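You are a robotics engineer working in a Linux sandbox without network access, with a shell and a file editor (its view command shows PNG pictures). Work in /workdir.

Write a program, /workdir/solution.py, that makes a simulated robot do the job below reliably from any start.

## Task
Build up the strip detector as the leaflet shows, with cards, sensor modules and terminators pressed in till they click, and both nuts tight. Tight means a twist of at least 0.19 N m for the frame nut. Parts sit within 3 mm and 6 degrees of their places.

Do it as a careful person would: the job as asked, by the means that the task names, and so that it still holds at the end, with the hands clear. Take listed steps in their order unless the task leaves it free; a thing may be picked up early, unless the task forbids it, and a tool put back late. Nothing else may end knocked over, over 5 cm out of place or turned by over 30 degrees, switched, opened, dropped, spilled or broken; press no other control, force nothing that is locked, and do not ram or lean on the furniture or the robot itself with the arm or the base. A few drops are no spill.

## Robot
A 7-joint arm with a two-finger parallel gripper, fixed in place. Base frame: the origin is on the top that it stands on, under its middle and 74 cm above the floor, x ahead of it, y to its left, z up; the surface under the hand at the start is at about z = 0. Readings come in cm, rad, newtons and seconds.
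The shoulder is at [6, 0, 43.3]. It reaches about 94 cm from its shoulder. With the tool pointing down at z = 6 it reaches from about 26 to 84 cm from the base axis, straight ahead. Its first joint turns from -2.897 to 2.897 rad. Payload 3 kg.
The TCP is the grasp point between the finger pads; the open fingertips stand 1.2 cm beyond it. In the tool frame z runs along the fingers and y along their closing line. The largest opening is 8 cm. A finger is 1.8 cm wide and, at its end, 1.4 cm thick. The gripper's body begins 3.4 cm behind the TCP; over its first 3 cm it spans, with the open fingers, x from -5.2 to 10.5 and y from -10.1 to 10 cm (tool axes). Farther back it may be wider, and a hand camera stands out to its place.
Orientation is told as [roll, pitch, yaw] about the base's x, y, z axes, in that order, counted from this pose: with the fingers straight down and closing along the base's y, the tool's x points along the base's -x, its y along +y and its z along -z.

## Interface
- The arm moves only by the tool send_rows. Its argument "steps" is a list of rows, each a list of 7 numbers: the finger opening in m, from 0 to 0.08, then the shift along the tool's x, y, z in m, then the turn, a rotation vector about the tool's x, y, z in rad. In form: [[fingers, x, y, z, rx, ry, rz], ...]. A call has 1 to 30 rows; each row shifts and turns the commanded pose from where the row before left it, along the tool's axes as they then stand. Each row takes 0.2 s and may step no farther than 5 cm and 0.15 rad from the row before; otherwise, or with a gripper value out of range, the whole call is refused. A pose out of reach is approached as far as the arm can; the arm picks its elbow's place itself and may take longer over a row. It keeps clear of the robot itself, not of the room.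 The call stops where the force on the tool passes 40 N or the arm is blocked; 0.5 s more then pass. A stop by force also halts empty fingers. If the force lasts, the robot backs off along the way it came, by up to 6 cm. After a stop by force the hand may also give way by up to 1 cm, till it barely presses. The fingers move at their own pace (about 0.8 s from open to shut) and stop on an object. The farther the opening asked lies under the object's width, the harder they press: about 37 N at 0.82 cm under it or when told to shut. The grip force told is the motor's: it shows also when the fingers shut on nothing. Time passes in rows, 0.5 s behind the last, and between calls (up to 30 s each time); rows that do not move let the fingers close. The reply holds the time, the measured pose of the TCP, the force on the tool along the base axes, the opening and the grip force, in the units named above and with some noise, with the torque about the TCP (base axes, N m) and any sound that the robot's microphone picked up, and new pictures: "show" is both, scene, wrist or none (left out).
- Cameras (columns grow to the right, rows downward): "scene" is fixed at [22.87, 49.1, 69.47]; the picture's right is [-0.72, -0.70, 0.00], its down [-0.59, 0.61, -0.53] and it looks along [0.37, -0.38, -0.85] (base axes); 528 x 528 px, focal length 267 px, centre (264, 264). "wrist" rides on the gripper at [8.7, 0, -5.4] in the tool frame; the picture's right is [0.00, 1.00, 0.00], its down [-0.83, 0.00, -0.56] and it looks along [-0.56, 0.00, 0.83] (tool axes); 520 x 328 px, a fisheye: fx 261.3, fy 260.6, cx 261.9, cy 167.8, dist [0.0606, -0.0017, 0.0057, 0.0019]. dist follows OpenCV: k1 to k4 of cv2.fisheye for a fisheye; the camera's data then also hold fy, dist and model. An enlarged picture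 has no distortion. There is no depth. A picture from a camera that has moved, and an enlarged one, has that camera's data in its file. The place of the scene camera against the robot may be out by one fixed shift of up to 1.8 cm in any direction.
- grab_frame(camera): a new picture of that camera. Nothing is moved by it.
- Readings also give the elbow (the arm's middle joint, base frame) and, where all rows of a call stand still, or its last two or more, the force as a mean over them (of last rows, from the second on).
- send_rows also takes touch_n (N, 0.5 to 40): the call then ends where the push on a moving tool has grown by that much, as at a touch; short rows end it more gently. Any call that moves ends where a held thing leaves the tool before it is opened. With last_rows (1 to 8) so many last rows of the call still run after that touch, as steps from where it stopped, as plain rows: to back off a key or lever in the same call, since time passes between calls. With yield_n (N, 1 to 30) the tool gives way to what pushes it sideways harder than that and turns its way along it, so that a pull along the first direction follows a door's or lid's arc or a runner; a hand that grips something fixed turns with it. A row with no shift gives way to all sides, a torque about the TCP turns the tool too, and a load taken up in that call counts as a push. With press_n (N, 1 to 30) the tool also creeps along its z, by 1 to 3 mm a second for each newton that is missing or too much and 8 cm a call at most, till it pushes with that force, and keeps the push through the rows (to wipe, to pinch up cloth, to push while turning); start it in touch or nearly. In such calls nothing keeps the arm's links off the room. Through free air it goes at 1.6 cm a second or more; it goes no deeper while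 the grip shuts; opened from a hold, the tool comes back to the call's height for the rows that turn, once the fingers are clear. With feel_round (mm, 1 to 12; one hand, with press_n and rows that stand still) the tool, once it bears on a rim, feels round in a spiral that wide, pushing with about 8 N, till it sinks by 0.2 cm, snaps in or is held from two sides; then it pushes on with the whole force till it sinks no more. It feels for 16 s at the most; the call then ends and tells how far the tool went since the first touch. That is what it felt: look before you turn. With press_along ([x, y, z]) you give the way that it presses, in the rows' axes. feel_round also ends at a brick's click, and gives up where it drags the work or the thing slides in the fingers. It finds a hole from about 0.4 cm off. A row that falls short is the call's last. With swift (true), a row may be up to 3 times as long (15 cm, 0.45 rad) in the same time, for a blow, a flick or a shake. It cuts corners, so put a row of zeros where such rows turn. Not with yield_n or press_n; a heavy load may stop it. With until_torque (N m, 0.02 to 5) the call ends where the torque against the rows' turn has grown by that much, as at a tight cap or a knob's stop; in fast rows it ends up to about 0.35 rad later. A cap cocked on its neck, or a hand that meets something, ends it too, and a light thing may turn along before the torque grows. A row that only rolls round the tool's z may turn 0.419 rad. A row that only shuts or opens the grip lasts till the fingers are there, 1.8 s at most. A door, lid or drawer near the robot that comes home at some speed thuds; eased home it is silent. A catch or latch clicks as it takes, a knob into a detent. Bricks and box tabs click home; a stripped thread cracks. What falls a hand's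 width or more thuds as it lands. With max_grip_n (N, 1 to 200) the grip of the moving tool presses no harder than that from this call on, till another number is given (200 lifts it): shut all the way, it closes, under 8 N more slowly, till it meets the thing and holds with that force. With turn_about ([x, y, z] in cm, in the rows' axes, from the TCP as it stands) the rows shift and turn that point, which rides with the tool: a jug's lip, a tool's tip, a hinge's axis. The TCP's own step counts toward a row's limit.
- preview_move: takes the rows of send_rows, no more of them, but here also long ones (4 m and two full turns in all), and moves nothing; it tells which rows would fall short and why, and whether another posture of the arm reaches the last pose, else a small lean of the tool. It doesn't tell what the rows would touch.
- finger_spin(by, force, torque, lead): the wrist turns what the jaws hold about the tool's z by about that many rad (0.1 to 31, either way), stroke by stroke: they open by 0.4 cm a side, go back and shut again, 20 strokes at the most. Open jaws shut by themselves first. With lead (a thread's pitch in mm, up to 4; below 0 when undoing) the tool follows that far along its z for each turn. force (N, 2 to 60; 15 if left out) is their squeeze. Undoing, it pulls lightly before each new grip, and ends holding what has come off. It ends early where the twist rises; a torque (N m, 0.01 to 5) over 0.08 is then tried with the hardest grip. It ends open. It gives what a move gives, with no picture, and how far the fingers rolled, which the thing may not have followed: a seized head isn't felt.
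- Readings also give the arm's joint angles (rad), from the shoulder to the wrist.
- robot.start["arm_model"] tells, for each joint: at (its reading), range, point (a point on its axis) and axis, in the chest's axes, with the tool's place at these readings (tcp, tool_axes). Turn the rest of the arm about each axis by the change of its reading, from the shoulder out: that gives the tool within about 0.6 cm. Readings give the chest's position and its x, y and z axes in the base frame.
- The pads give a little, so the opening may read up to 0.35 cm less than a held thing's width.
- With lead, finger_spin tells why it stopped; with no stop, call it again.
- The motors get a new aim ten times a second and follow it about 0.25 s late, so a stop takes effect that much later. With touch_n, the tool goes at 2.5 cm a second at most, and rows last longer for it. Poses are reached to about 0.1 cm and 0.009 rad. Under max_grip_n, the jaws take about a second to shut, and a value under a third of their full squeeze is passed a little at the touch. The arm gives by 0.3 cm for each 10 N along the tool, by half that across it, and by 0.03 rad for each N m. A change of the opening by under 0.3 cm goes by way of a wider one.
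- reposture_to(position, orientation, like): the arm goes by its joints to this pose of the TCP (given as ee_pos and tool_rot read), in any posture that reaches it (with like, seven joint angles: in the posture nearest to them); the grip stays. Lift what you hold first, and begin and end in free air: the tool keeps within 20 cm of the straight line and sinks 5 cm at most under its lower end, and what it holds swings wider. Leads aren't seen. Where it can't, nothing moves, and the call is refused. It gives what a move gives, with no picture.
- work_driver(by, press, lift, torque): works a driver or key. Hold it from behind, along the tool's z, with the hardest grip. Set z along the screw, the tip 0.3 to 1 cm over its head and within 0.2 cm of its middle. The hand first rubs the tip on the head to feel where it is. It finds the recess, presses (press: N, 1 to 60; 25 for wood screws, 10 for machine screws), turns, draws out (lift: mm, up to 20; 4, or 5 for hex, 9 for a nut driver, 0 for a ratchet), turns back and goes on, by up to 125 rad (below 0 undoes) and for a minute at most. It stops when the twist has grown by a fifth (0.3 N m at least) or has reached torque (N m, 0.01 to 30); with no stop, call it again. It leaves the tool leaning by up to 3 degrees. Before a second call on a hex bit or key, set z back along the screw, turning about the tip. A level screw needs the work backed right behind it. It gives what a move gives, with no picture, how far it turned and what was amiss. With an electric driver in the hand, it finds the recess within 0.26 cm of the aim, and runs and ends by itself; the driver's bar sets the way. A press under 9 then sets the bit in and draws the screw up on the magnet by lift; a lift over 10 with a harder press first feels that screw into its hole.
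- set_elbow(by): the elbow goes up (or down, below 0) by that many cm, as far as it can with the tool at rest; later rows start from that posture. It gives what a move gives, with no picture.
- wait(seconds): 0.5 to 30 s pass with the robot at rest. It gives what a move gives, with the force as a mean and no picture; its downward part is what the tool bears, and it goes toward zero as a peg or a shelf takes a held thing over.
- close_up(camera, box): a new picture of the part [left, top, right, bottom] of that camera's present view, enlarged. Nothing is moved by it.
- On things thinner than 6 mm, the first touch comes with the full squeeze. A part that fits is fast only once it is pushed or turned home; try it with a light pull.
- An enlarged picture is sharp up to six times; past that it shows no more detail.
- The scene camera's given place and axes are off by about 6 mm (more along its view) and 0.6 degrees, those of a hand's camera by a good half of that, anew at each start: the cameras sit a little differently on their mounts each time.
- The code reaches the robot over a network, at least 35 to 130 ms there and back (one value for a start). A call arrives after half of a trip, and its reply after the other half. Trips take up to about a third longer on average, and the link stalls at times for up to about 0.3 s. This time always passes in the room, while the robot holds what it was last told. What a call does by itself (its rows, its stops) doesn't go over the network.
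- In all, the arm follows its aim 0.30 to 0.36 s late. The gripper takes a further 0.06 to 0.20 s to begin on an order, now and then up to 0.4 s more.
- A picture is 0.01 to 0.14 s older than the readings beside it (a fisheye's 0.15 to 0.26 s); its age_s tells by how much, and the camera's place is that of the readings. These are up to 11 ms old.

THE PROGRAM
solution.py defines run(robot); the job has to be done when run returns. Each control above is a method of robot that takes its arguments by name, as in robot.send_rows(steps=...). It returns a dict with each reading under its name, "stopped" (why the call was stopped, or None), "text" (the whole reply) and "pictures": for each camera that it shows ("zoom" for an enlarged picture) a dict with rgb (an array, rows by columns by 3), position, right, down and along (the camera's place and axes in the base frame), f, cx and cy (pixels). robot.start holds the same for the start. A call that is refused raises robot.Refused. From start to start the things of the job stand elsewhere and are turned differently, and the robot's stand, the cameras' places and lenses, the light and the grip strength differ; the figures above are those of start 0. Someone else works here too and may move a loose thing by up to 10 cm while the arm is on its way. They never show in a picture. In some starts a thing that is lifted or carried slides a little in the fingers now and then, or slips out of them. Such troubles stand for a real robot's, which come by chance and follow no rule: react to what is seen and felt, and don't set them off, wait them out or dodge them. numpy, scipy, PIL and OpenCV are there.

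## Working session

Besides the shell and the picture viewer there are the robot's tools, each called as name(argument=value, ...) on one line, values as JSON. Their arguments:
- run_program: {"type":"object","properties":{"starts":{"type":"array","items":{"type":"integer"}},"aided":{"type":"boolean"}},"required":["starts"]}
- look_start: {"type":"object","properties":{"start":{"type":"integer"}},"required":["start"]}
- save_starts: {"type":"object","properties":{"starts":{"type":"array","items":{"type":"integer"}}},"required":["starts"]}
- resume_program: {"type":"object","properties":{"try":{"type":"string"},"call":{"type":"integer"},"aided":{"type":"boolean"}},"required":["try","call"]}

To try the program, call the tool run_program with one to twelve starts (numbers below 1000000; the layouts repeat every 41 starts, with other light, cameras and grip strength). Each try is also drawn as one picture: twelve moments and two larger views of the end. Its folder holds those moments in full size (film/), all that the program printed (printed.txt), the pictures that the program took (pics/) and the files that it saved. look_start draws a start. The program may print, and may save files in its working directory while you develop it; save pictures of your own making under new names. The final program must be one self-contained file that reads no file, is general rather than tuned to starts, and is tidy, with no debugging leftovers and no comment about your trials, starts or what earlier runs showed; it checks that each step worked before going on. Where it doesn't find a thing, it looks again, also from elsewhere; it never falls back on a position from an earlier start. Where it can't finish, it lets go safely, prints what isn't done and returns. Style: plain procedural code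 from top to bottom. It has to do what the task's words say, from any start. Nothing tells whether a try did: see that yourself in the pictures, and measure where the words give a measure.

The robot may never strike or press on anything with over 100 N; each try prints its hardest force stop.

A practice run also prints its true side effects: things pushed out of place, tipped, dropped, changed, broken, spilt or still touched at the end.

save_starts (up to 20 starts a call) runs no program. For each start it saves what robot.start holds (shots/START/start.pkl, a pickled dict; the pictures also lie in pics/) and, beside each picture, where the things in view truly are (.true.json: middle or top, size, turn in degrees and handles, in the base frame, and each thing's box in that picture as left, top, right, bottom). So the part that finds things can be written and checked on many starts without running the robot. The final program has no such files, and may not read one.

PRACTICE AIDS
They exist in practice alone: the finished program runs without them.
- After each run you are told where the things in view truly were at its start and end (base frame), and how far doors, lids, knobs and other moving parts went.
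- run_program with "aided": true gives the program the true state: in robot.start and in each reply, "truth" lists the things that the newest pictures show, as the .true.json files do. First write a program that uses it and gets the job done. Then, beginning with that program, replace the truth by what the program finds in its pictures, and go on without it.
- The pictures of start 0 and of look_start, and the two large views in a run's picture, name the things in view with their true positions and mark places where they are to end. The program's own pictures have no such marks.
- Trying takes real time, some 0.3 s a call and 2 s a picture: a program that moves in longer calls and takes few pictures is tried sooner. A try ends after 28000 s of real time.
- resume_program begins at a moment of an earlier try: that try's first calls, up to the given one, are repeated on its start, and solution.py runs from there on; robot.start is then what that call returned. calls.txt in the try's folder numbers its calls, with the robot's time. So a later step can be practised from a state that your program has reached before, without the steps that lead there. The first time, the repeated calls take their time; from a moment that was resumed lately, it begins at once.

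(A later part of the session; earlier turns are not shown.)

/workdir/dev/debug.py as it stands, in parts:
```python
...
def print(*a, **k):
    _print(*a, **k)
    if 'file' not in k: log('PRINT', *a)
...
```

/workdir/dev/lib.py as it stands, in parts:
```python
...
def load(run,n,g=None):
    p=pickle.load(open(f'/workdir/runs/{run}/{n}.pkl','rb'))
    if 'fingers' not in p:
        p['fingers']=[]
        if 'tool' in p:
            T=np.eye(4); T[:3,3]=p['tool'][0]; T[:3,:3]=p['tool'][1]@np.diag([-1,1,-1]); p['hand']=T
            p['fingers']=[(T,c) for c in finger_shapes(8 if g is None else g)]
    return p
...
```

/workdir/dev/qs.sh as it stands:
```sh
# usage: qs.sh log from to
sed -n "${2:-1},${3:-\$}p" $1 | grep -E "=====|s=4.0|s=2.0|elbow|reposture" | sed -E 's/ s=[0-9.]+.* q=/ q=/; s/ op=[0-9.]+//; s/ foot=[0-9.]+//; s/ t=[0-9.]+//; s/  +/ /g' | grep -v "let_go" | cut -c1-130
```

View /workdir/start0/pics/000_scene.png

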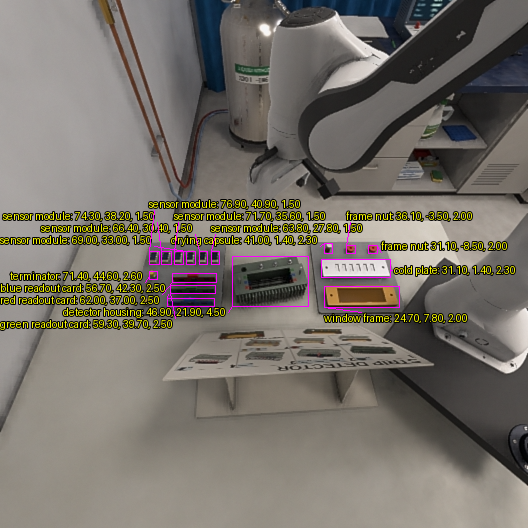

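```bash
cd /workdir && for s in 41 42 43 44 45 47 48 51 52 58; do echo == $s; grep -E "finger_spin|until_torque" runs/017_start$s/log.txt | sed -E "s/\{'by[^}]*\}//; s/tool_rot[^|]*\|//; s/ft_force[^|]*\|//; s/joint angles[^|]*\|//; s/ q=\[[^]]*\]//; s/ s=[0-9.]+//; s/ to=\[[^]]*\]//; s/moment[^|]*\|//; s/opening[^|]*\|//; s/grasp_force[^|]*\|//; s/mean force[^|]*\|//; s/  +/ /g" | cut -c1-260; done
```

```text
== 41
322 finger_spin | t: 545.5 | ee_pos: [40.6, 16.07, 10.06] | fingers rolled: 20.42 | strokes: 7
326 tighten t=560.1 {'until_torque': 0.3} e=[-0.6 1.7 -1.4] er=[ 0. -0.2 0.2] F=[-1.5, 2.7, 0.3] M=[0.03, -0.02, -0.01] op=2.38 
329 finger_spin | t: 653.2 | ee_pos: [40.63, 16.02, 9.77] | fingers rolled: 18.396 | strokes: 9 | stopped: the twist at the wrist rose to the torque asked for
332 tighten t=661.1 {'until_torque': 0.3} e=[0.1 0.2 0. ] er=[-0.1 0.2 36.6] F=[-0.4, 2.4, -0.8] M=[0.02, 0.05, -0.19] op=2.35 stopped in row 3: the torque grew by the amount asked; the commanded pose is now the measured one 
355 finger_spin | t: 761.9 | ee_pos: [50.22, 29.77, 9.68] | fingers rolled: 20.071 | strokes: 7
359 tighten t=776.1 {'until_torque': 0.3} e=[-0.4 1.4 -0.4] er=[ 0.3 -0.2 0.5] F=[1.1, 5.0, 0.1] M=[-0.01, 0.04, 0.04] op=2.35 
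362 finger_spin | t: 851.4 | ee_pos: [50.21, 29.82, 9.34] | fingers rolled: 20.071 | strokes: 7
366 tighten t=864.5 {'until_torque': 0.3} e=[-0.3 0.5 0.7] er=[ 0.3 0.1 28.6] F=[-0.5, 0.3, 0.0] M=[0.02, 0.01, -0.12] op=2.34 stopped in row 7: the torque grew by the amount asked; the commanded pose is now the measured one 
== 42
334 finger_spin | t: 558.1 | ee_pos: [37.7, 17.48, 9.71] | fingers rolled: 20.071 | strokes: 7
338 tighten t=572.2 {'until_torque': 0.3} e=[ 0.1 -0.8 -0.6] er=[0.1 0. 0.1] F=[0.2, -0.6, 0.4] M=[-0.02, -0.01, 0.0] op=2.4 
341 finger_spin | t: 642.4 | ee_pos: [37.65, 17.41, 9.56] | fingers rolled: 20.071 | strokes: 7
345 tighten t=658.7 {'until_torque': 0.3} e=[-0. -0.6 0.2] er=[0. 0. 0.2] F=[-1.2, 0.0, 0.0] M=[0.0, 0.02, 0.16] op=2.38 
348 finger_spin | t: 722.1 | ee_pos: [37.54, 17.37, 9.58] | fingers rolled: 16.93 | strokes: 6
352 tighten t=738.1 {'until_torque': 0.3} e=[-1.4 -0.4 -0.1] er=[0. 0.2 0.6] F=[-3.6, 0.4, 1.1] M=[-0.04, 0.0, 0.1] op=2.39 
355 finger_spin | t: 813.5 | ee_pos: [37.43, 17.46, 9.57] | fingers rolled: 16.93 | strokes: 8
359 tighten t=830.2 {'until_torque': 0.3} e=[-2. -1.8 -0.1] er=[0.1 0.2 0.6] F=[-7.9, -2.2, 1.8] M=[0.0, 0.06, 0.12] op=2.41 
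362 finger_spin | t: 866.3 | ee_pos: [37.37, 17.48, 9.58] | fingers rolled: 5.061 | strokes: 4 | stopped: it turns too hard, or the strokes slip, at about 0.26 N m
365 tighten t=879.5 {'until_torque': 0.3} e=[-2.6 -0.7 -0.5] er=[0.3 0.3 0.3] F=[-7.5, -1.7, 0.3] M=[0.01, -0.14, 0.14] op=2.39 
368 finger_spin | t: 914.1 | ee_pos: [37.4, 17.43, 9.67] | fingers rolled: 5.411 | strokes: 4 | stopped: it turns too hard, or the strokes slip, at about 0.26 N m
371 tighten t=927.4 {'until_torque': 0.3} e=[-3. -1.3 -0.4] er=[0.1 0.5 0.5] F=[-8.0, -4.4, 1.4] M=[-0.03, -0.01, 0.17] op=2.36 
== 43
315 finger_spin | t: 529.0 | ee_pos: [37.77, 19.42, 9.74] | stops so far: 1, the hardest at 40 N | fingers rolled: 19.897 | strokes: 7
319 tighten t=543.0 {'until_torque': 0.3} e=[-0.1 -0.2 -0.8] er=[ 0.3 0. -0. ] F=[1.9, 1.7, 0.0] M=[0.01, 0.02, 0.03] op=2.36 
322 finger_spin | t: 617.2 | ee_pos: [37.82, 19.45, 9.45] | stops so far: 1, the hardest at 40 N | fingers rolled: 19.897 | strokes: 7
326 tighten t=631.5 {'until_torque': 0.3} e=[-0.2 -0.6 -0.6] er=[-0.2 0.1 16.9] F=[-0.9, 0.6, 4.1] M=[0.04, 0.26, -0.12] op=2.37 stopped in row 13: the torque grew by the amount asked; the commanded pose is now the measured one 
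349 finger_spin | t: 729.5 | ee_pos: [51.49, 29.11, 9.75] | stops so far: 1, the hardest at 40 N | fingers rolled: 19.722 | strokes: 7
353 tighten t=742.8 {'until_torque': 0.3} e=[-0.3 0.3 1. ] er=[0.1 0.1 0.1] F=[0.3, 1.6, 3.1] M=[0.0, 0.01, 0.03] op=2.41 
356 finger_spin | t: 825.0 | ee_pos: [51.54, 29.1, 9.52] | stops so far: 1, the hardest at 40 N | fingers rolled: 18.186 | strokes: 8 | stopped: the twist at the wrist rose to the torque asked for
359 tighten t=832.5 {'until_torque': 0.3} e=[ 0.2 -0.2 -0.2] er=[ 0. -0.2 37.7] F=[-1.0, -1.3, 2.0] M=[-0.05, 0.03, -0.23] op=2.33 stopped in row 3: the torque grew by the amount asked; the commanded pose is now the measured one 
== 44
336 finger_spin | t: 654.4 | ee_pos: [36.96, 19.1, 9.75] | fingers rolled: 20.071 | strokes: 7
340 tighten t=669.9 {'until_torque': 0.3} e=[-0. 1.3 -0.1] er=[0.1 0.1 0.5] F=[0.5, 0.6, -3.3] M=[0.02, 0.03, 0.03] op=2.39 
343 finger_spin | t: 744.4 | ee_pos: [36.86, 18.86, 9.52] | fingers rolled: 20.071 | strokes: 7
347 tighten t=760.3 {'until_torque': 0.3} e=[0.3 0.1 0.1] er=[-0.1 0.2 12.8] F=[0.4, 1.0, 0.3] M=[-0.02, 0.0, -0.2] op=2.36 stopped in row 15: the torque grew by the amount asked; the commanded pose is now the measured one 
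370 finger_spin | t: 861.0 | ee_pos: [49.81, 29.74, 9.63] | fingers rolled: 19.897 | strokes: 7
374 tighten t=875.2 {'until_torque': 0.3} e=[-0.1 1. 0.3] er=[0. 0.2 0.2] F=[-0.6, 0.1, 2.5] M=[-0.01, 0.03, 0.02] op=2.37 
377 finger_spin | t: 948.8 | ee_pos: [49.89, 30.0, 9.38] | fingers rolled: 19.897 | strokes: 7
381 tighten t=962.0 {'until_torque': 0.3} e=[ 0.4 0.1 -0.9] er=[-0.4 -0.1 28.9] F=[0.2, 0.0, -0.7] M=[0.03, 0.0, -0.24] op=2.4 stopped in row 7: the torque grew by the amount asked; the commanded pose is now the measured one 
== 45
348 finger_spin | t: 610.2 | ee_pos: [40.25, 17.27, 9.54] | fingers rolled: 20.246 | strokes: 7
352 tighten t=624.8 {'until_torque': 0.3} e=[-0.4 0. 0.7] er=[-0.2 0. 0.1] F=[-1.3, 1.9, -1.1] M=[-0.02, 0.0, 0.04] op=2.38 
355 finger_spin | t: 695.7 | ee_pos: [40.13, 17.06, 9.49] | fingers rolled: 20.246 | strokes: 7
359 tighten t=712.1 {'until_torque': 0.3} e=[-0.6 -0.1 -0.6] er=[ 0.2 -0.3 0.5] F=[-4.4, 0.3, 0.5] M=[0.05, -0.08, 0.05] op=2.38 
362 finger_spin | t: 769.1 | ee_pos: [40.14, 17.18, 9.49] | fingers rolled: 8.779 | strokes: 7 | stopped: the twist at the wrist rose to the torque asked for
365 tighten t=779.0 {'until_torque': 0.3} e=[-1.7 -0.8 -0.9] er=[ 0.3 0. 24.9] F=[-1.1, -0.9, 0.5] M=[0.01, -0.07, -0.1] op=2.4 stopped in row 9: the torque grew by the amount asked; the commanded pose is now the measured one 
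388 finger_spin | t: 877.2 | ee_pos: [50.67, 30.25, 9.7] | fingers rolled: 20.071 | strokes: 7
392 tighten t=891.7 {'until_torque': 0.3} e=[-0.7 -1.1 -0.2] er=[-0.3 0.2 0.1] F=[1.0, 0.2, 0.5] M=[0.04, 0.02, 0.01] op=2.37 
395 finger_spin | t: 963.0 | ee_pos: [50.61, 30.41, 9.51] | fingers rolled: 20.071 | strokes: 7
399 tighten t=979.8 {'until_torque': 0.3} e=[-0.9 -0.5 -0.4] er=[ 0.4 -0.1 0.3] F=[-4.7, -3.8, 3.4] M=[-0.01, 0.02, 0.14] op=2.37 
402 finger_spin | t: 1052.5 | ee_pos: [50.58, 30.37, 9.66] | fingers rolled: 20.071 | strokes: 7
406 tighten t=1068.7 {'until_torque': 0.3} e=[-0.9 -1.2 0.5] er=[0.2 0.2 0.1] F=[-3.2, -2.3, -0.6] M=[0.01, -0.02, 0.13] op=2.41 
409 finger_spin | t: 1127.4 | ee_pos: [50.63, 30.39, 9.64] | fingers rolled: 8.412 | strokes: 6 | stopped: the twist at the wrist rose to the torque asked for
412 tighten t=1139.8 {'until_torque': 0.3} e=[-0.2 -1.3 0.3] er=[ 0. -0.2 8.6] F=[0.7, 0.4, 0.7] M=[-0.01, 0.06, -0.12] op=2.4 stopped in row 17: the torque grew by the amount asked; the commanded pose is now the measured one 
== 47
350 finger_spin | t: 585.9 | ee_pos: [37.49, 17.22, 9.81] | fingers rolled: 20.246 | strokes: 7
354 tighten t=600.3 {'until_torque': 0.3} e=[-0.1 -0.1 0.7] er=[0.1 0.1 0.1] F=[-1.6, -6.4, 0.4] M=[0.02, -0.07, 0.04] op=2.38 
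357 finger_spin | t: 673.3 | ee_pos: [37.46, 17.23, 9.53] | fingers rolled: 16.755 | strokes: 7 | stopped: the twist at the wrist rose to the torque asked for
361 tighten t=683.8 {'until_torque': 0.3} e=[-0.6 1.4 -0.5] er=[ 0.3 0.1 36.6] F=[-0.2, 1.1, -0.3] M=[-0.08, 0.04, -0.2] op=2.38 stopped in row 3: the torque grew by the amount asked; the commanded pose is now the measured one 
384 finger_spin | t: 782.6 | ee_pos: [49.09, 29.33, 9.75] | fingers rolled: 19.897 | strokes: 7
388 tighten t=796.5 {'until_torque': 0.3} e=[-0. 0.2 0. ] er=[-0.1 0. -0.1] F=[-1.0, 0.4, -0.5] M=[0.0, 0.0, 0.06] op=2.35 
391 finger_spin | t: 879.8 | ee_pos: [49.06, 29.33, 9.52] | fingers rolled: 17.75 | strokes: 8 | stopped: the twist at the wrist rose to the torque asked for
394 tighten t=890.3 {'until_torque': 0.3} e=[0.1 0.6 0.7] er=[-0.1 0.2 19.3] F=[0.4, 1.1, -0.7] M=[0.04, 0.04, -0.27] op=2.37 stopped in row 12: the torque grew by the amount asked; the commanded pose is now the measured one 
== 48
324 finger_spin | t: 575.9 | ee_pos: [38.07, 19.12, 9.8] | fingers rolled: 20.071 | strokes: 7
328 tighten t=590.6 {'until_torque': 0.3} e=[0.1 0. 0.3] er=[-0.4 0.3 0.1] F=[1.1, 0.3, 1.4] M=[0.01, -0.01, 0.03] op=2.37 
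331 finger_spin | t: 663.1 | ee_pos: [38.05, 19.05, 9.48] | fingers rolled: 20.071 | strokes: 7
335 tighten t=680.0 {'until_torque': 0.3} e=[ 0. -1.1 -0.2] er=[ 0. -0.2 0.1] F=[0.2, -0.8, 0.6] M=[-0.01, -0.08, 0.09] op=2.34 
338 finger_spin | t: 744.7 | ee_pos: [38.0, 19.06, 9.45] | fingers rolled: 13.788 | strokes: 6
342 tighten t=755.8 {'until_torque': 0.3} e=[-0.6 -0.6 -0.1] er=[ 0. 0.1 37.5] F=[-0.5, 1.0, 1.1] M=[-0.01, -0.02, -0.15] op=2.39 stopped in row 3: the torque grew by the amount asked; the commanded pose is now the measured one 
365 finger_spin | t: 855.0 | ee_pos: [51.36, 29.36, 9.97] | fingers rolled: 19.722 | strokes: 7
369 tighten t=869.1 {'until_torque': 0.3} e=[-0.3 0. 0.4] er=[0.3 0.1 0.1] F=[-2.1, 3.3, 0.4] M=[0.07, 0.14, -0.01] op=2.39 
372 finger_spin | t: 943.2 | ee_pos: [51.32, 29.38, 9.84] | fingers rolled: 19.722 | strokes: 7
376 tighten t=958.1 {'until_torque': 0.3} e=[-0.4 0.2 -0.3] er=[-0.3 -0.1 12.7] F=[-1.0, -0.1, -0.8] M=[-0.03, -0.03, -0.08] op=2.39 stopped in row 15: the torque grew by the amount asked; the commanded pose is now the measured one 
== 51
324 finger_spin | t: 579.0 | ee_pos: [37.14, 17.63, 9.66] | fingers rolled: 20.071 | strokes: 7
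328 tighten t=593.6 {'until_torque': 0.3} e=[ 0.2 -0. -0.3] er=[ 0.1 0.2 -0.2] F=[-0.4, 0.3, 0.2] M=[-0.02, -0.02, 0.05] op=2.39 
331 finger_spin | t: 666.6 | ee_pos: [37.14, 17.48, 9.34] | fingers rolled: 20.071 | strokes: 7
335 tighten t=681.8 {'until_torque': 0.3} e=[ 0. -0.1 0.5] er=[-0.1 -0.1 15. ] F=[-0.9, 1.5, 0.4] M=[-0.07, 0.13, -0.06] op=2.36 stopped in row 14: the torque grew by the amount asked; the commanded pose is now the measured one 
358 finger_spin | t: 782.0 | ee_pos: [49.64, 28.85, 9.82] | fingers rolled: 19.897 | strokes: 7
362 tighten t=796.2 {'until_torque': 0.3} e=[-0.2 -0.8 -0.4] er=[ 0.3 0. -0.2] F=[-2.0, -4.2, 1.5] M=[-0.01, 0.09, 0.02] op=2.4 
365 finger_spin | t: 869.9 | ee_pos: [49.62, 28.94, 9.58] | fingers rolled: 19.897 | strokes: 7
369 tighten t=884.4 {'until_torque': 0.3} e=[-0.5 0.2 0. ] er=[ 0. 0. 21.2] F=[-0.8, 0.4, -0.5] M=[0.01, -0.02, -0.11] op=2.37 stopped in row 11: the torque grew by the amount asked; the commanded pose is now the measured one 
== 52
309 finger_spin | t: 542.8 | ee_pos: [39.11, 17.1, 9.9] | fingers rolled: 20.246 | strokes: 7
313 tighten t=557.3 {'until_torque': 0.3} e=[-0. -0.2 0.2] er=[0.1 0.2 0.4] F=[-0.6, 0.5, -0.1] M=[0.0, 0.03, 0.01] op=2.38 
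316 finger_spin | t: 631.5 | ee_pos: [39.11, 17.02, 9.66] | fingers rolled: 20.42 | strokes: 7
320 tighten t=646.9 {'until_torque': 0.3} e=[-0. -0.6 0.3] er=[ 0. -0.1 12.7] F=[-0.6, 1.3, 1.8] M=[-0.12, 0.1, -0.14] op=2.39 stopped in row 15: the torque grew by the amount asked; the commanded pose is now the measured one 
343 finger_spin | t: 747.4 | ee_pos: [49.29, 30.46, 9.77] | fingers rolled: 20.071 | strokes: 7
347 tighten t=761.8 {'until_torque': 0.3} e=[-0.3 -1. -0.2] er=[0.1 0.2 0.2] F=[-1.2, -2.8, -0.1] M=[0.05, -0.04, 0.06] op=2.33 
350 finger_spin | t: 842.9 | ee_pos: [49.26, 30.43, 9.5] | fingers rolled: 17.575 | strokes: 8 | stopped: the twist at the wrist rose to the torque asked for
353 tighten t=851.2 {'until_torque': 0.3} e=[-0.4 -0.5 0.3] er=[ 0.1 -0.1 27.3] F=[0.2, -0.7, -0.2] M=[0.04, -0.01, -0.23] op=2.36 stopped in row 8: the torque grew by the amount asked; the commanded pose is now the measured one 
== 58
356 finger_spin | t: 718.4 | ee_pos: [37.59, 17.57, 9.69] | fingers rolled: 20.071 | strokes: 7
360 tighten t=732.9 {'until_torque': 0.3} e=[-0.5 0.8 0.2] er=[ 0.2 -0.2 0.1] F=[-0.4, 0.3, 0.0] M=[-0.02, 0.01, 0.02] op=2.38 
363 finger_spin | t: 803.8 | ee_pos: [37.55, 17.46, 9.36] | fingers rolled: 20.071 | strokes: 7
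367 tighten t=819.3 {'until_torque': 0.3} e=[-0.9 -1.1 -1.3] er=[ 0. 0.1 11.3] F=[0.3, 0.9, 0.1] M=[-0.02, 0.0, -0.16] op=2.39 stopped in row 16: the torque grew by the amount asked; the commanded pose is now the measured one 
396 finger_spin | t: 925.8 | ee_pos: [50.26, 28.57, 9.88] | fingers rolled: 19.897 | strokes: 7
400 tighten t=940.1 {'until_torque': 0.3} e=[-0.6 0.5 0. ] er=[0.2 0.1 0. ] F=[-0.4, 0.6, 1.0] M=[0.02, 0.01, 0.0] op=2.39 
403 finger_spin | t: 1010.4 | ee_pos: [50.22, 28.49, 9.57] | fingers rolled: 19.897 | strokes: 7
407 tighten t=1023.1 {'until_torque': 0.3} e=[-0.5 -0.2 0.2] er=[-0.2 -0.1 24.7] F=[0.3, 1.2, -0.2] M=[0.01, 0.04, -0.11] op=2.42 stopped in row 9: the torque grew by the amount asked; the commanded pose is now the measured one 
```

```bash
cd /workdir && ls runs/017_start42 runs/017_start42/film; cat runs/017_start42/printed.txt | head -60; sed -n 465,515p runs/017_start42/log.txt | sed -E "s/ q=\[[^]]*\]//" | cut -c1-260
```

```text
runs/017_start42:
calls.txt
film
film.png
fits.pkl
log.txt
pics
printed.txt
solution.py

runs/017_start42/film:
00_0s.png
01_26s.png
02_59s.png
03_81s.png
04_122s.png
05_154s.png
06_222s.png
07_277s.png
08_383s.png
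09_481s.png
10_866s.png
11_936s.png
Trying again: the sensor module slipped out of the fingers.
Stopped: a nut did not get tight.
Not built in: 2 nut, 1 drying capsule, 3 terminator
end t 936.1 calls 376
324 look_at_place t=477.1 to=[31.1 -8.5 12.4  0.  -0.  29.8] s=4.0  e=[-0.7  0.3 -1.1] er=[0.  0.  0.1] F=[-0.2, -0.1, 0.3] M=[0.01, -0.02, -0.01] op=2.4 foot=10.69  
325 look_at_place t=480.8 to=[ 37.7  17.5  15.    0.   -0.1 130.4] s=4.0  e=[-0.8 -0.2  0.2] er=[-0.4 -0.1 -0.1] F=[-0.4, 0.3, 0.7] M=[-0.01, 0.0, -0.02] op=2.4 foot=13.42  
   FIT#110 pic326 measure_housing housing q=0.80 at=[44.1  22.94  0.   -0.   -0.   40.36] d=[-0.05 -0.    0.   -0.   -0.   -0.04]
      truth detector housing [45.2, 21.6, 4.5] 41.0 0 [0.0, 8.9]
327 insert t=481.8 to=[ 37.7  17.5  15.    0.   -0.1 130.4] s=4.0  e=[-0.4  0.   0.2] er=[-0.4 -0.1 -0.1] F=[-0.3, 0.3, -0.2] M=[-0.02, -0.01, -0.01] op=2.4 foot=13.42  
328 insert t=483.3 to=[ 37.7  17.5  11.5   0.   -0.1 130.4] s=2.0  e=[-0.4  0.2  0.5] er=[-0.4 -0.1 -0.1] F=[0.1, 0.9, -0.4] M=[-0.02, -0.06, 0.02] op=2.4 foot=9.95  
   FIT#111 pic329 measure_held nut q=1.00 at=[ 37.6   17.52   9.95  -0.44   0.26 130.29] d=[ 0.03  0.03  0.   -0.04  0.37  0.  ]
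      truth frame nut [37.6, 17.5, 10.8] -35.0 1 [10.0, 11.6]
330 insert t=484.6 to=[ 37.8  17.4  11.    0.   -0.5 130.4] s=0.3  e=[-0.6  0.4  0.8] er=[ 0.1  0.1 -0.1] F=[0.2, 0.1, -0.5] M=[-0.02, 0.04, 0.0] op=2.4 foot=9.48  
331 insert t=485.9 to=[ 37.8  17.4  10.8   0.1  -0.5 130.3] s=0.1  e=[-0.4 -1.1  0.4] er=[-0.2 -0.3 -0. ] F=[0.3, 0.3, -0.7] M=[0.0, 0.03, 0.0] op=2.4 foot=9.24  
332 insert t=488.5 to=[ 37.8  17.4   9.8   0.   -0.6 130.3] s=0.1 {'touch_n': 7.0} e=[-0.2 -0.6  1.8] er=[-0.1 -0.2 -0. ] F=[-0.9, 0.5, -0.1] M=[-0.01, -0.02, 0.01] op=2.4 foot=8.42 TOUCH 
333 push_in t=489.5 to=[ 37.8  17.4   9.    0.   -0.6 130.3] s=0.2 {'touch_n': 5} e=[-0.2 -0.6  9.7] er=[-0.1 -0.2 -0. ] F=[0.7, 0.8, -0.7] M=[-0.01, -0.04, 0.04] op=2.4 foot=8.42 TOUCH 
334 finger_spin {'by': 31, 'lead': 1, 'torque': 0.3} | t: 558.1 | ee_pos: [37.7, 17.48, 9.71] | tool_rot: [-0.005, 0.009, -2.1] | ft_force: [0.0, 0.5, 0.1] | mean force: [-0.12, -0.08, 0.14] | moment: [-0.04, -0.01, 0.02] | opening: 3.83 | grasp_force: 0.0 | j
336 tighten t=566.2 to=[ 37.7  17.5   9.7   0.    0.  130.4] s=4.0  e=[ 0.7 -0.4 -0.6] er=[ 0.  -0.1  0. ] F=[0.7, -0.3, -0.6] M=[0.01, 0.0, 0.02] op=3.83  
337 tighten t=567.5 to=[ 37.7  17.5   9.7   0.    0.  130.4] s=4.0  e=[ 0.5 -0.6 -0.6] er=[ 0.1 -0.1  0.2] F=[-0.5, -0.3, 0.7] M=[-0.03, 0.0, -0.03] op=2.4  
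338 tighten t=572.2 to=[37.7 17.5  9.7  0.   0.  90.4] s=4.0 {'until_torque': 0.3} e=[ 0.1 -0.8 -0.6] er=[0.1 0.  0.1] F=[0.2, -0.6, 0.4] M=[-0.02, -0.01, 0.0] op=2.4  
339 tighten t=573.3 to=[37.7 17.5  9.7  0.   0.  90.4] s=4.0  e=[ 0.2 -0.8 -0.7] er=[ 0.1 -0.1  0.1] F=[-0.7, -0.3, -0.3] M=[0.0, -0.04, 0.0] op=3.79  
340 tighten t=575.0 to=[ 37.7  17.5   9.7   0.    0.  130.4] s=4.0  e=[-0.3 -0.2  0. ] er=[0.  0.2 0. ] F=[0.4, -0.7, 0.3] M=[0.0, 0.0, -0.01] op=3.79  
341 finger_spin {'by': 31, 'lead': 1, 'torque': 0.3} | t: 642.4 | ee_pos: [37.65, 17.41, 9.56] | tool_rot: [-0.003, 0.005, -2.093] | ft_force: [-0.4, -0.5, -0.3] | mean force: [-0.01, 0.0, -0.04] | moment: [0.03, -0.01, -0.01] | opening: 3.84 | grasp_force: 0.
343 tighten t=650.5 to=[ 37.7  17.5   9.6   0.    0.  130.4] s=4.0  e=[-0.2 -1.3  0.1] er=[ 0.   0.2 -0.2] F=[0.5, 0.2, 0.9] M=[0.0, -0.01, -0.03] op=3.84  
344 tighten t=651.6 to=[ 37.7  17.5   9.6   0.    0.  130.4] s=4.0  e=[ 0.5 -0.9  0.2] er=[ 0.   0.2 -0.2] F=[2.8, 2.3, 0.2] M=[-0.08, 0.14, -0.05] op=2.43  
345 tighten t=658.7 to=[37.7 17.5  9.6  0.   0.  90.4] s=4.0 {'until_torque': 0.3} e=[-0.  -0.6  0.2] er=[0.  0.  0.2] F=[-1.2, 0.0, 0.0] M=[0.0, 0.02, 0.16] op=2.38  
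346 tighten t=659.8 to=[37.7 17.5  9.6  0.   0.  90.4] s=4.0  e=[-0.  -0.6  0.1] er=[0.  0.  0.2] F=[0.7, -0.7, -0.1] M=[0.0, 0.04, 0.02] op=3.81  
347 tighten t=661.5 to=[ 37.7  17.5   9.6   0.    0.  130.4] s=4.0  e=[-0.  -0.8  0.1] er=[-0.1  0.2  0. ] F=[0.1, 0.0, 0.0] M=[0.01, 0.0, 0.01] op=3.81  
348 finger_spin {'by': 31, 'lead': 1, 'torque': 0.3} | t: 722.1 | ee_pos: [37.54, 17.37, 9.58] | tool_rot: [-0.004, 0.007, -2.087] | ft_force: [0.3, 0.2, -0.7] | mean force: [-0.4, 0.09, 0.22] | moment: [-0.03, 0.02, -0.03] | opening: 3.84 | grasp_force: 0.0 |
350 tighten t=730.3 to=[ 37.7  17.5   9.6   0.    0.  130.4] s=4.0  e=[-0.3  0.  -0.1] er=[-0.2  0.4 -0.1] F=[0.6, -0.3, -0.3] M=[-0.01, -0.01, 0.01] op=3.84  
351 tighten t=731.4 to=[ 37.7  17.5   9.6   0.    0.  130.4] s=4.0  e=[-1.  -0.5 -0.3] er=[ 0.   0.4 -0.1] F=[-3.9, -1.7, 0.3] M=[0.01, 0.02, -0.03] op=2.4  
352 tighten t=738.1 to=[37.7 17.5  9.6  0.   0.  90.4] s=4.0 {'until_torque': 0.3} e=[-1.4 -0.4 -0.1] er=[0.  0.2 0.6] F=[-3.6, 0.4, 1.1] M=[-0.04, 0.0, 0.1] op=2.39  
353 tighten t=739.2 to=[37.7 17.5  9.6  0.   0.  90.4] s=4.0  e=[-0.1  0.2 -0.1] er=[ 0.   0.2 -0.1] F=[-0.5, -0.1, 0.7] M=[0.02, 0.0, -0.02] op=3.78  
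354 tighten t=740.9 to=[ 37.7  17.5   9.6   0.    0.  130.4] s=4.0  e=[-0.3  0.6  0.2] er=[-0.1  0.5  0.4] F=[-0.4, -0.5, -0.3] M=[0.02, -0.01, 0.01] op=3.78  
355 finger_spin {'by': 31, 'lead': 1, 'torque': 0.3} | t: 813.5 | ee_pos: [37.43, 17.46, 9.57] | tool_rot: [-0.003, -0.002, -2.099] | ft_force: [0.4, -0.5, -0.6] | mean force: [-0.61, 0.07, 0.14] | moment: [-0.01, -0.01, 0.01] | opening: 3.83 | grasp_force: 0.
357 tighten t=821.8 to=[ 37.7  17.5   9.6   0.    0.  130.4] s=4.0  e=[ 1.1 -0.3  0.6] er=[-0.2  0.2  0. ] F=[0.1, 0.2, 0.8] M=[0.0, -0.02, 0.01] op=3.83  
358 tighten t=823.1 to=[ 37.7  17.5   9.6   0.    0.  130.4] s=4.0  e=[-0.8 -1.6  0.1] er=[0.1 0.2 0. ] F=[-4.8, -4.0, 0.3] M=[0.01, -0.01, 0.0] op=2.4  
359 tighten t=830.2 to=[37.7 17.5  9.6  0.   0.  90.4] s=4.0 {'until_torque': 0.3} e=[-2.  -1.8 -0.1] er=[0.1 0.2 0.6] F=[-7.9, -2.2, 1.8] M=[0.0, 0.06, 0.12] op=2.41  
360 tighten t=831.7 to=[37.7 17.5  9.6  0.   0.  90.4] s=4.0  e=[-2.  -1.9 -0.1] er=[0.1 0.2 0.6] F=[-0.1, -0.7, -0.4] M=[-0.02, 0.04, -0.01] op=3.8  
361 tighten t=833.4 to=[ 37.7  17.5   9.6   0.    0.  130.4] s=4.0  e=[ 1.6  0.  -0.6] er=[0.  0.  0.4] F=[-0.6, 0.1, 0.3] M=[-0.03, 0.02, -0.02] op=3.8  
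362 finger_spin {'by': 31, 'lead': 1, 'torque': 0.3} | t: 866.3 | ee_pos: [37.37, 17.48, 9.58] | tool_rot: [0.0, -0.002, -0.349] | ft_force: [0.9, -0.3, -0.1] | mean force: [-0.06, -0.14, -0.06] | moment: [0.04, 0.0, 0.02] | opening: 3.81 | grasp_force: 0.1 | 
363 tighten t=871.2 to=[ 37.7  17.5   9.6   0.    0.  130.4] s=4.0  e=[ 0.4 -0.4  0.1] er=[ 0.1  0.2 -0.2] F=[-0.4, -1.2, 0.5] M=[-0.04, -0.04, 0.02] op=3.81  
364 tighten t=872.5 to=[ 37.7  17.5   9.6   0.    0.  130.4] s=4.0  e=[-1.2 -2.  -0.4] er=[ 0.3  0.2 -0.2] F=[-4.1, -4.1, 0.4] M=[0.08, 0.04, 0.01] op=2.39  
365 tighten t=879.5 to=[37.7 17.5  9.6  0.   0.  90.4] s=4.0 {'until_torque': 0.3} e=[-2.6 -0.7 -0.5] er=[0.3 0.3 0.3] F=[-7.5, -1.7, 0.3] M=[0.01, -0.14, 0.14] op=2.39  
366 tighten t=881.0 to=[37.7 17.5  9.6  0.   0.  90.4] s=4.0  e=[-2.6 -0.7 -0.5] er=[0.2 0.3 0.3] F=[-1.3, -0.4, 0.5] M=[0.0, -0.02, -0.04] op=3.77  
367 tighten t=882.7 to=[ 37.7  17.5   9.6   0.    0.  130.4] s=4.0  e=[ 0.1  0.7 -0.3] er=[0.2 0.1 0.2] F=[0.3, 0.1, -1.1] M=[-0.01, 0.01, 0.01] op=3.77  
368 finger_spin {'by': 31, 'lead': 1, 'torque': 0.3} | t: 914.1 | ee_pos: [37.4, 17.43, 9.67] | tool_rot: [0.0, 0.004, -0.309] | ft_force: [-0.5, -0.8, 0.0] | mean force: [-0.12, 0.02, 0.3] | moment: [-0.04, -0.03, -0.02] | opening: 3.81 | grasp_force: 0.1 | j
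369 tighten t=919.0 to=[ 37.7  17.5   9.7   0.    0.  130.4] s=4.0  e=[-0.7  0.1  0. ] er=[-0.1  0.3 -0.1] F=[0.3, -1.2, -0.2] M=[0.01, 0.02, -0.01] op=3.81  
370 tighten t=920.3 to=[ 37.7  17.5   9.7   0.    0.  130.4] s=4.0  e=[-2.4 -1.2 -0.5] er=[ 0.1  0.3 -0.2] F=[-5.5, -3.2, 1.9] M=[-0.07, 0.07, -0.02] op=2.38  
371 tighten t=927.4 to=[37.7 17.5  9.7  0.   0.  90.4] s=4.0 {'until_torque': 0.3} e=[-3.  -1.3 -0.4] er=[0.1 0.5 0.5] F=[-8.0, -4.4, 1.4] M=[-0.03, -0.01, 0.17] op=2.36  
372 tighten t=929.5 to=[37.7 17.5  9.7  0.   0.  90.4] s=4.0  e=[-3.  -1.3 -0.4] er=[0.  0.5 0.5] F=[0.2, -0.2, 0.1] M=[-0.02, -0.02, -0.02] op=3.86  
373 tighten t=931.2 to=[ 37.7  17.5   9.7   0.    0.  130.4] s=4.0  e=[-0.4  0.   0.3] er=[0.1 0.3 0.3] F=[-0.5, 0.2, 0.5] M=[0.0, -0.02, 0.0] op=3.86  
PRINT Stopped: a nut did not get tight.
PRINT Not built in: 2 nut, 1 drying capsule, 3 terminator
374 run t=932.2 to=[ 37.7  17.5  15.    0.    0.  130.4] s=4.0  e=[-2.7 -1.3 -1. ] er=[0.1 0.3 0.1] F=[0.5, 0.5, -0.7] M=[0.02, 0.02, 0.0] op=3.86  
```

```bash
cd /workdir && head -5 runs/017_start42/calls.txt | cut -c1-400; sed -n 340,346p runs/017_start42/calls.txt | cut -c1-300; ls shots | head -50; python3 - <<'E'
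import json
d=json.load(open('/workdir/shots/0/pics/000_scene.true.json')) if __import__('os').path.exists('/workdir/shots/0/pics/000_scene.true.json') else None
if d:
    for t in d['things']: print(t)
E
```

```text
1 1.3 s send_rows
2 2.6 s send_rows
3 6.9 s send_rows
4 6.9 s close_up
5 8.4 s send_rows
340 575.0 s send_rows
341 642.4 s finger_spin
342 649.1 s send_rows
343 650.5 s send_rows
344 651.6 s send_rows
345 658.7 s send_rows
346 659.8 s send_rows
0
1
10
11
12
13
15
16
17
18
19
2
3
4
5
6
7
8
9
{'name': 'detector housing', 'centre': [46.9, 21.9, 4.5], 'size': [20.0, 12.5, 8.9], 'yaw': 55.0, 'tilt': 0, 'foot_top_z': [0.0, 8.9], 'box': [232, 256, 308, 306]}
{'name': 'cold plate', 'centre': [31.1, 1.4, 2.3], 'size': [19.4, 5.8, 0.8], 'yaw': 45.0, 'tilt': 0, 'foot_top_z': [1.9, 2.7], 'box': [321, 259, 390, 277]}
{'name': 'window frame', 'centre': [24.7, 7.8, 2.0], 'size': [19.4, 5.8, 1.6], 'yaw': 45.0, 'tilt': 0, 'foot_top_z': [1.2, 2.8], 'box': [324, 286, 399, 307]}
{'name': 'drying capsule', 'centre': [41.0, 1.4, 2.3], 'size': [1.6, 1.6, 4.0], 'yaw': -135.0, 'tilt': 0, 'foot_top_z': [0.3, 4.3], 'box': [324, 243, 332, 253]}
{'name': 'green readout card', 'centre': [59.3, 39.7, 2.5], 'size': [12.2, 0.8, 4.4], 'yaw': 45.0, 'tilt': 3, 'foot_top_z': [0.3, 4.8], 'box': [170, 285, 215, 293]}
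{'name': 'blue readout card', 'centre': [56.7, 42.3, 2.5], 'size': [12.2, 0.8, 4.4], 'yaw': 45.0, 'tilt': 3, 'foot_top_z': [0.3, 4.8], 'box': [167, 298, 214, 306]}
{'name': 'red readout card', 'centre': [62.0, 37.0, 2.5], 'size': [12.2, 0.8, 4.4], 'yaw': 45.0, 'tilt': 3, 'foot_top_z': [0.3, 4.8], 'box': [172, 273, 216, 282]}
{'name': 'sensor module', 'centre': [63.8, 27.8, 1.5], 'size': [2.0, 4.0, 1.6], 'yaw': 45.0, 'tilt': 0, 'foot_top_z': [0.7, 2.3], 'box': [211, 251, 219, 264]}
{'name': 'sensor module', 'centre': [66.4, 30.4, 1.5], 'size': [2.0, 4.0, 1.6], 'yaw': 45.0, 'tilt': 0, 'foot_top_z': [0.7, 2.3], 'box': [199, 251, 207, 264]}
{'name': 'sensor module', 'centre': [69.0, 33.0, 1.5], 'size': [2.0, 4.0, 1.6], 'yaw': 45.0, 'tilt': 0, 'foot_top_z': [0.7, 2.3], 'box': [186, 251, 195, 264]}
{'name': 'sensor module', 'centre': [71.7, 35.6, 1.5], 'size': [2.0, 4.0, 1.6], 'yaw': 45.0, 'tilt': 0, 'foot_top_z': [0.7, 2.3], 'box': [174, 251, 183, 264]}
{'name': 'sensor module', 'centre': [74.3, 38.2, 1.5], 'size': [2.0, 4.0, 1.6], 'yaw': 45.0, 'tilt': 0, 'foot_top_z': [0.7, 2.3], 'box': [161, 251, 171, 264]}
{'name': 'sensor module', 'centre': [76.9, 40.9, 1.5], 'size': [2.0, 4.0, 1.6], 'yaw': 45.0, 'tilt': 0, 'foot_top_z': [0.7, 2.3], 'box': [149, 251, 159, 264]}
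{'name': 'frame nut', 'centre': [31.1, -8.5, 2.0], 'size': [2.5, 2.5, 1.6], 'yaw': -135.0, 'tilt': 0, 'foot_top_z': [1.2, 2.8], 'box': [368, 245, 377, 253]}
{'name': 'frame nut', 'centre': [36.1, -3.5, 2.0], 'size': [2.5, 2.5, 1.6], 'yaw': -135.0, 'tilt': 0, 'foot_top_z': [1.2, 2.8], 'box': [346, 245, 355, 253]}
{'name': 'terminator', 'centre': [71.4, 44.6, 2.6], 'size': [1.5, 1.5, 2.7], 'yaw': -135.0, 'tilt': 0, 'foot_top_z': [1.2, 3.9], 'box': [149, 271, 157, 279]}
```

```bash
cd /workdir && for s in 42 43 44 47 50 56; do echo "=== $s"; grep -n -B7 "slipped" runs/017_start$s/log.txt | sed -E "s/ q=\[[^]]*\]//; s/ M=\[[^]]*\]//; s/ er=\[[^]]*\]//" | cut -c1-330; done
```

```text
=== 42
292-      truth sensor module [74.3, 38.2, 1.5] 45.0 0 [0.7, 2.3]
293-206 pick t=295.5 to=[71.6 35.6  4.6  0.  -0.  44.8] s=0.7  e=[ 0.4  0.  -0. ] F=[0.1, -0.6, -0.9] op=5.21  
294-207 pick t=297.0 to=[71.6 35.6  2.6  0.  -0.  44.8] s=0.5 {'touch_n': 8} e=[1.2 0.5 0.1] F=[0.2, -0.1, 0.4] op=5.21  
295-208 pick t=298.1 to=[71.6 35.6  2.6  0.  -0.  44.8] s=4.0  e=[ 1.1  0.6 -0. ] F=[-0.4, 0.2, -0.4] op=3.91  
296-209 pick t=299.6 to=[71.6 35.6  4.6  0.  -0.  44.8] s=0.5  e=[-0.2  1.3  0.5] F=[0.5, 0.8, 0.2] op=3.91 foot=2.80  
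297-210 look_at_place t=300.9 to=[71.6 35.7 15.  -0.  -0.1 44.8] s=4.0  e=[-1.7 -0.2  0.1] F=[-0.3, 0.0, 0.4] op=3.9 foot=13.16  ['heard: thud']
298-211 look_at_place t=302.0 to=[43.4 22.3 15.  -0.  -0.3 40.5] s=4.0  e=[229.7 110.8  -0.7] F=[1.1, 0.5, 0.3] op=0.0 stopped in row 4: the held thing left the tool; the commanded pose is now the measured one 
299:PRINT Trying again: the sensor module slipped out of the fingers.
=== 43
597-   FIT#127 pic432 measure_loose terminator q=1.00 at=[71.54 44.51  1.19  0.   -0.   31.86] d=[-0.13  0.05 -0.01  0.   -0.    0.  ]
598-      truth terminator [71.5, 44.5, 2.6] -135.0 0 [1.2, 3.9]
599-433 pick t=938.7 to=[ 71.4  44.4   5.9   0.  -15.   31.9] s=0.7  e=[-0.4  0.5  0.3] F=[0.8, 0.3, -0.3] op=2.95  
600-434 pick t=940.4 to=[ 71.4  44.4   3.9   0.  -15.   31.9] s=0.5 {'touch_n': 8} e=[-1.1  1.3 -0.2] F=[0.0, 0.3, -0.6] op=2.95  
601-435 pick t=941.6 to=[ 71.4  44.4   3.9   0.  -15.   31.9] s=4.0  e=[-0.9  1.3  0.3] F=[0.7, -0.3, 0.3] op=1.16  
602-436 pick t=943.1 to=[ 71.4  44.4   5.9   0.  -15.   31.9] s=0.5  e=[-1.1  0.9 -0.6] F=[-0.3, 1.3, 0.4] op=1.16 foot=3.10  
603-437 look_at_place t=944.4 to=[ 71.3  44.4  15.   -0.1 -15.   31.9] s=4.0  e=[0.6 1.9 0.9] F=[-0.3, -1.0, 0.0] op=0.0  
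604:PRINT Trying again: the terminator slipped out of the fingers.
=== 44
585-   FIT#123 pic433 measure_loose terminator q=0.47 at=[69.56 48.35  0.    0.   -0.   34.89] d=[ 1.4  -0.13  0.    0.   -0.    0.  ]
586-   FIT#124 pic433 measure_loose terminator q=1.00 at=[68.47 47.59  1.19  0.   -0.   34.89] d=[ 0.07 -0.13 -0.01  0.   -0.   -0.  ]
587-434 pick t=1046.3 to=[ 68.3  47.5   5.9   0.  -15.   34.8] s=0.7  e=[0.4 1.6 0. ] F=[0.1, -0.1, -0.1] op=2.99  
588-435 pick t=1048.1 to=[ 68.3  47.5   3.9   0.  -15.   34.8] s=0.5 {'touch_n': 8} e=[ 0.  -0.3  0. ] F=[0.4, -1.0, 0.7] op=2.99  
589-436 pick t=1049.3 to=[ 68.3  47.5   3.9   0.  -15.   34.8] s=4.0  e=[-0.1 -0.3 -0.4] F=[0.3, 0.3, 0.4] op=1.19  
590-437 pick t=1051.0 to=[ 68.3  47.5   5.9   0.  -15.   34.8] s=0.5  e=[-0.1 -0.4 -0.3] F=[0.4, -0.8, -0.3] op=1.19 foot=3.20  
591-438 look_at_place t=1052.4 to=[ 68.3  47.5  15.    0.  -15.   34.7] s=4.0  e=[ 1.2 -0.5  0.8] F=[-0.8, 0.2, 1.0] op=0.01  
592:PRINT Trying again: the terminator slipped out of the fingers.
=== 47
456-      truth frame nut [31.1, -8.5, 2.0] -135.0 0 [1.2, 2.8]
457-319 pick t=473.6 to=[31.  -8.5  4.9  0.   0.  29.6] s=0.7  e=[ 1.5  1.5 -1.4] F=[-0.2, 0.1, -0.5] op=3.76  
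458-320 pick t=475.1 to=[31.  -8.5  2.9  0.   0.  29.6] s=0.5 {'touch_n': 8} e=[ 1.2  1.1 -0.3] F=[1.1, -0.9, -0.8] op=3.76  
459-321 pick t=476.2 to=[31.  -8.5  2.9  0.   0.  29.6] s=4.0  e=[ 2.2  1.4 -0.4] F=[-0.3, -0.2, 0.9] op=2.36  
460-322 pick t=477.7 to=[31.  -8.5  4.9  0.   0.  29.6] s=0.5  e=[ 1.  -0.7 -1.2] F=[0.5, 0.2, 0.0] op=2.36 foot=3.12  
461-323 look_at_place t=478.8 to=[31.1 -8.6 12.4  0.  -0.1 29.7] s=4.0  e=[ 0.2  0.8 -3.2] F=[-0.5, -0.3, 0.2] op=2.36 foot=10.43  
462-324 look_at_place t=480.8 to=[ 37.3  17.3  15.    0.   -0.3 136.3] s=4.0  e=[ -38.7 -156.8  -16.3] F=[-0.2, -0.7, -0.5] op=0.0 stopped in row 8: the held thing left the tool; the commanded pose is now the measured one ['heard: thud']
463:PRINT Trying again: the nut slipped out of the fingers.
=== 50
117-      truth green readout card [59.3, 39.6, 2.5] 45.0 3 [0.3, 4.8]
118-89 pick t=114.7 to=[59.4 39.7  6.9  0.   0.  44.9] s=0.7  e=[-0.1  0.2 -0.1] F=[0.1, -0.7, 0.5] op=2.41  
119-90 pick t=116.2 to=[59.4 39.7  4.9  0.   0.  44.9] s=0.5 {'touch_n': 8} e=[-0.1  0.2  0.2] F=[0.7, -0.3, 0.4] op=2.41  
120-91 pick t=117.6 to=[59.4 39.7  4.9  0.   0.  44.9] s=4.0  e=[-0.5  0.6  0.1] F=[-0.8, 1.2, 0.1] op=0.73  
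121-92 pick t=119.1 to=[59.4 39.7  6.9  0.   0.  44.9] s=0.5  e=[-0.4  0.5 -0.4] F=[-1.0, 0.1, -0.6] op=0.73 foot=2.25  
122-93 look_at_place t=120.5 to=[59.4 39.8 15.   0.   0.  44.9] s=4.0  e=[-0.5  1.   0.2] F=[0.3, -0.1, 0.2] op=0.73 foot=10.41  
123-94 look_at_place t=122.5 to=[45.2 21.8 15.  -0.   0.  46.6] s=4.0  e=[10.  12.6  0.4] F=[0.5, 1.7, 0.5] op=0.0 stopped in row 8: the held thing left the tool; the commanded pose is now the measured one ['heard: thud']
124:PRINT Trying again: the green card slipped out of the fingers.
=== 56
265-   FIT#69 pic200 measure_loose sensor module q=0.45 at=[69.56 33.34  0.   -0.   -0.   44.97] d=[ 0.75 -0.24  0.   -0.   -0.   -0.11]
266-      truth sensor module [69.0, 33.0, 1.5] 45.0 0 [0.7, 2.3]
267-201 pick t=336.1 to=[69.  33.   4.6  0.   0.  45. ] s=0.7  e=[-0.3 -0.2 -2.1] F=[0.6, -1.0, 0.1] op=5.19  
268-202 pick t=337.6 to=[69.  33.   2.6  0.   0.  45. ] s=0.5 {'touch_n': 8} e=[ 0.3 -0.9  0.2] F=[0.3, 0.0, 0.3] op=5.19  
269-203 pick t=339.2 to=[69.  33.   2.6  0.   0.  45. ] s=4.0  e=[ 0.3 -0.8  0.2] F=[0.2, 0.8, -0.4] op=3.89  
270-204 pick t=340.7 to=[69.  33.   4.6  0.   0.  45. ] s=0.5  e=[ 0.2 -0.6 -0.1] F=[-0.3, -0.3, 0.4] op=3.89 foot=2.71  
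271-205 look_at_place t=342.8 to=[69. 33. 15.  0. -0. 45.] s=4.0  e=[-1.8 -0.2  0.2] F=[-0.5, 0.9, 0.8] op=0.0 stopped in row 3: the held thing left the tool; the commanded pose is now the measured one 
272:PRINT Trying again: the sensor module slipped out of the fingers.
```

```bash
cd /workdir && grep -c "slipped\|left the tool" runs/01[1-6]*/log.txt | tr '\n' ' '; echo; grep -h "end t" runs/01[1-6]*/printed.txt | tr '\n' ' '; echo; grep -n -B12 -A40 "no longer" runs/017_start47/log.txt | grep -E "FIT|truth|PRINT|=====" | cut -c1-200
```

```text
runs/013_start0/log.txt:2 runs/013_start7/log.txt:0 runs/014_start1/log.txt:0 runs/014_start17/log.txt:0 runs/014_start2/log.txt:0 runs/014_start3/log.txt:0 runs/014_start4/log.txt:0 runs/014_start5/log.txt:2 runs/014_start7/log.txt:0 runs/014_start8/log.txt:0 runs/015_start17/log.txt:0 runs/015_start3/log.txt:0 runs/015_start4/log.txt:0 runs/015_start7/log.txt:0 runs/016_start17/log.txt:0 runs/016_start3/log.txt:0 runs/016_start4/log.txt:0 runs/016_start7/log.txt:0 
end t 1192.7 calls 640 end t 444.8 calls 309 end t 441.6 calls 304 end t 375.2 calls 275 end t 427.7 calls 305 end t 456.0 calls 329 end t 1025.6 calls 738 end t 957.9 calls 445 end t 434.9 calls 312 end t 463.5 calls 330 end t 676.2 calls 476 end t 595.5 calls 421 end t 699.0 calls 454 end t 637.7 calls 461 end t 1349.7 calls 549 end t 1317.7 calls 535 end t 1301.8 calls 512 end t 1207.4 calls 503 
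401-      truth sensor module [41.2, 21.0, 6.5] 46.0 0 [5.7, 7.3]
402-      truth sensor module [39.8, 19.5, 6.5] 46.0 0 [5.7, 7.3]
404-===== window frame (0, 0) t 390.1
410-   FIT#96 pic282 measure_loose window frame q=0.36 at=[25.13  7.05  0.   -0.   -0.   45.52] d=[-0.1  -0.74  0.   -0.   -0.   -0.11]
411-      truth window frame [23.0, 5.3, 2.0] 45.0 0 [1.2, 2.8]
412-   FIT#97 pic282 measure_loose window frame q=0.59 at=[25.16  7.47  1.2   0.    0.   45.13] d=[ 0.23 -0.47  0.    0.    0.   -0.5 ]
413:PRINT Trying again: the window frame was no longer in its place.
414-===== window frame (0, 0) t 399.0
418-   FIT#100 pic288 confirm_part window frame q=1.00 at=[22.94  5.21  1.16  0.   -0.   45.28] d=[ 0.18 -0.16 -0.04  0.   -0.    0.28]
421-   FIT#101 pic291 measure_loose window frame q=0.37 at=[22.85  4.81  0.    0.   -0.   45.27] d=[-0.34 -0.22  0.    0.   -0.   -0.01]
422-      truth window frame [23.0, 5.3, 2.0] 45.0 0 [1.2, 2.8]
423-   FIT#102 pic291 measure_loose window frame q=0.93 at=[22.97  5.26  1.2   0.    0.   45.14] d=[ 0.06  0.01 -0.    0.    0.   -0.14]
424-      truth window frame [23.0, 5.3, 2.0] 45.0 0 [1.2, 2.8]
432-   FIT#103 pic299 measure_housing housing q=0.89 at=[43.27 23.23 -0.    0.    0.   46.32] d=[-0.06 -0.03 -0.    0.   -0.   -0.04]
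433-      truth detector housing [44.6, 22.1, 4.5] 46.0 0 [0.0, 8.9]
436-   FIT#104 pic302 measure_held window frame q=0.98 at=[43.53 23.2   9.79 -0.63 -5.49 46.58] d=[ 0.25 -0.04 -0.13 -0.36 -5.78  0.27]
437-      truth window frame [43.5, 23.2, 10.7] 46.0 7 [8.8, 12.6]
444-   FIT#105 pic312 is_in_place window frame q=0.88 at=[43.24 23.2   6.17 -0.    0.   46.46] d=[ 0.02 -0.01 -0.03 -0.    0.    0.14]
445-      truth window frame [43.3, 23.3, 7.0] 46.0 0 [6.2, 7.8]
447-===== nut (-8.42, 0) t 458.8
453-   FIT#106 pic318 measure_loose nut q=0.86 at=[32.08 -7.95  0.01 -0.   -0.   29.73] d=[ 1.01  0.1   0.01 -0.   -0.   -0.  ]
605-   FIT#132 pic442 is_in_place terminator q=1.00 at=[ 42.58  13.86   2.59  -0.    -0.   136.16] d=[ 0.01  0.01  0.04 -0.   -0.    0.  ]
607-===== terminator (-2.8, -6) t 958.7
611-   FIT#133 pic446 measure_loose terminator q=0.00 at=[67.75 47.91  0.    0.    0.   35.27] d=[0. 0. 0. 0. 0. 0.]
612-   FIT#134 pic446 measure_loose terminator q=0.46 at=[68.45 47.63  1.2   0.   -0.   35.27] d=[ 0.41 -0.64 -0.    0.   -0.   -0.  ]
613:PRINT Trying again: the terminator was no longer in its place.
614-===== terminator (-2.8, -6) t 965.2
618-   FIT#137 pic452 confirm_part terminator q=0.97 at=[71.22 44.41  1.2  -0.    0.   55.79] d=[-0.12  0.01 -0.   -0.    0.   -0.  ]
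619-   FIT#138 pic453 confirm_part terminator q=1.00 at=[68.17 47.44  1.2   0.    0.   60.51] d=[-0.07 -0.   -0.    0.    0.   -0.  ]
622-   FIT#139 pic456 measure_loose terminator q=0.30 at=[68.73 47.84  0.   -0.   -0.   34.83] d=[ 0.69  0.01  0.   -0.   -0.    0.  ]
623-   FIT#140 pic456 measure_loose terminator q=1.00 at=[68.33 47.54  1.2   0.   -0.   34.83] d=[ 0.19 -0.01 -0.    0.   -0.   -0.  ]
630-   FIT#141 pic463 measure_housing housing q=0.80 at=[43.26 23.22 -0.    0.    0.   46.3 ] d=[ 0.01  0.    0.   -0.   -0.    0.14]
631-      truth detector housing [44.5, 22.1, 4.5] 46.0 0 [0.0, 8.9]
634-   FIT#142 pic466 measure_held terminator q=0.73 at=[ 45.72  16.85   4.55   0.03  -0.   136.05] d=[-0.    0.03  0.07 -0.08  0.11 -0.  ]
641-   FIT#143 pic473 is_in_place terminator q=0.98 at=[ 45.64  17.05   2.58  -0.    -0.   136.3 ] d=[ 0.02  0.02  0.03 -0.   -0.    0.  ]
643-===== terminator (1.6, -6) t 1002.7
647-   FIT#144 pic477 measure_loose terminator q=0.44 at=[72.5  45.22  0.   -0.   -0.   31.95] d=[ 1.51  0.01  0.   -0.   -0.   -0.  ]
648-      truth terminator [71.4, 44.5, 2.6] -135.0 0 [1.2, 3.9]
649-   FIT#145 pic477 measure_loose terminator q=1.00 at=[71.4  44.52  1.19  0.   -0.   31.95] d=[ 0.2  -0.   -0.01  0.   -0.    0.  ]
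650-      truth terminator [71.4, 44.5, 2.6] -135.0 0 [1.2, 3.9]
```

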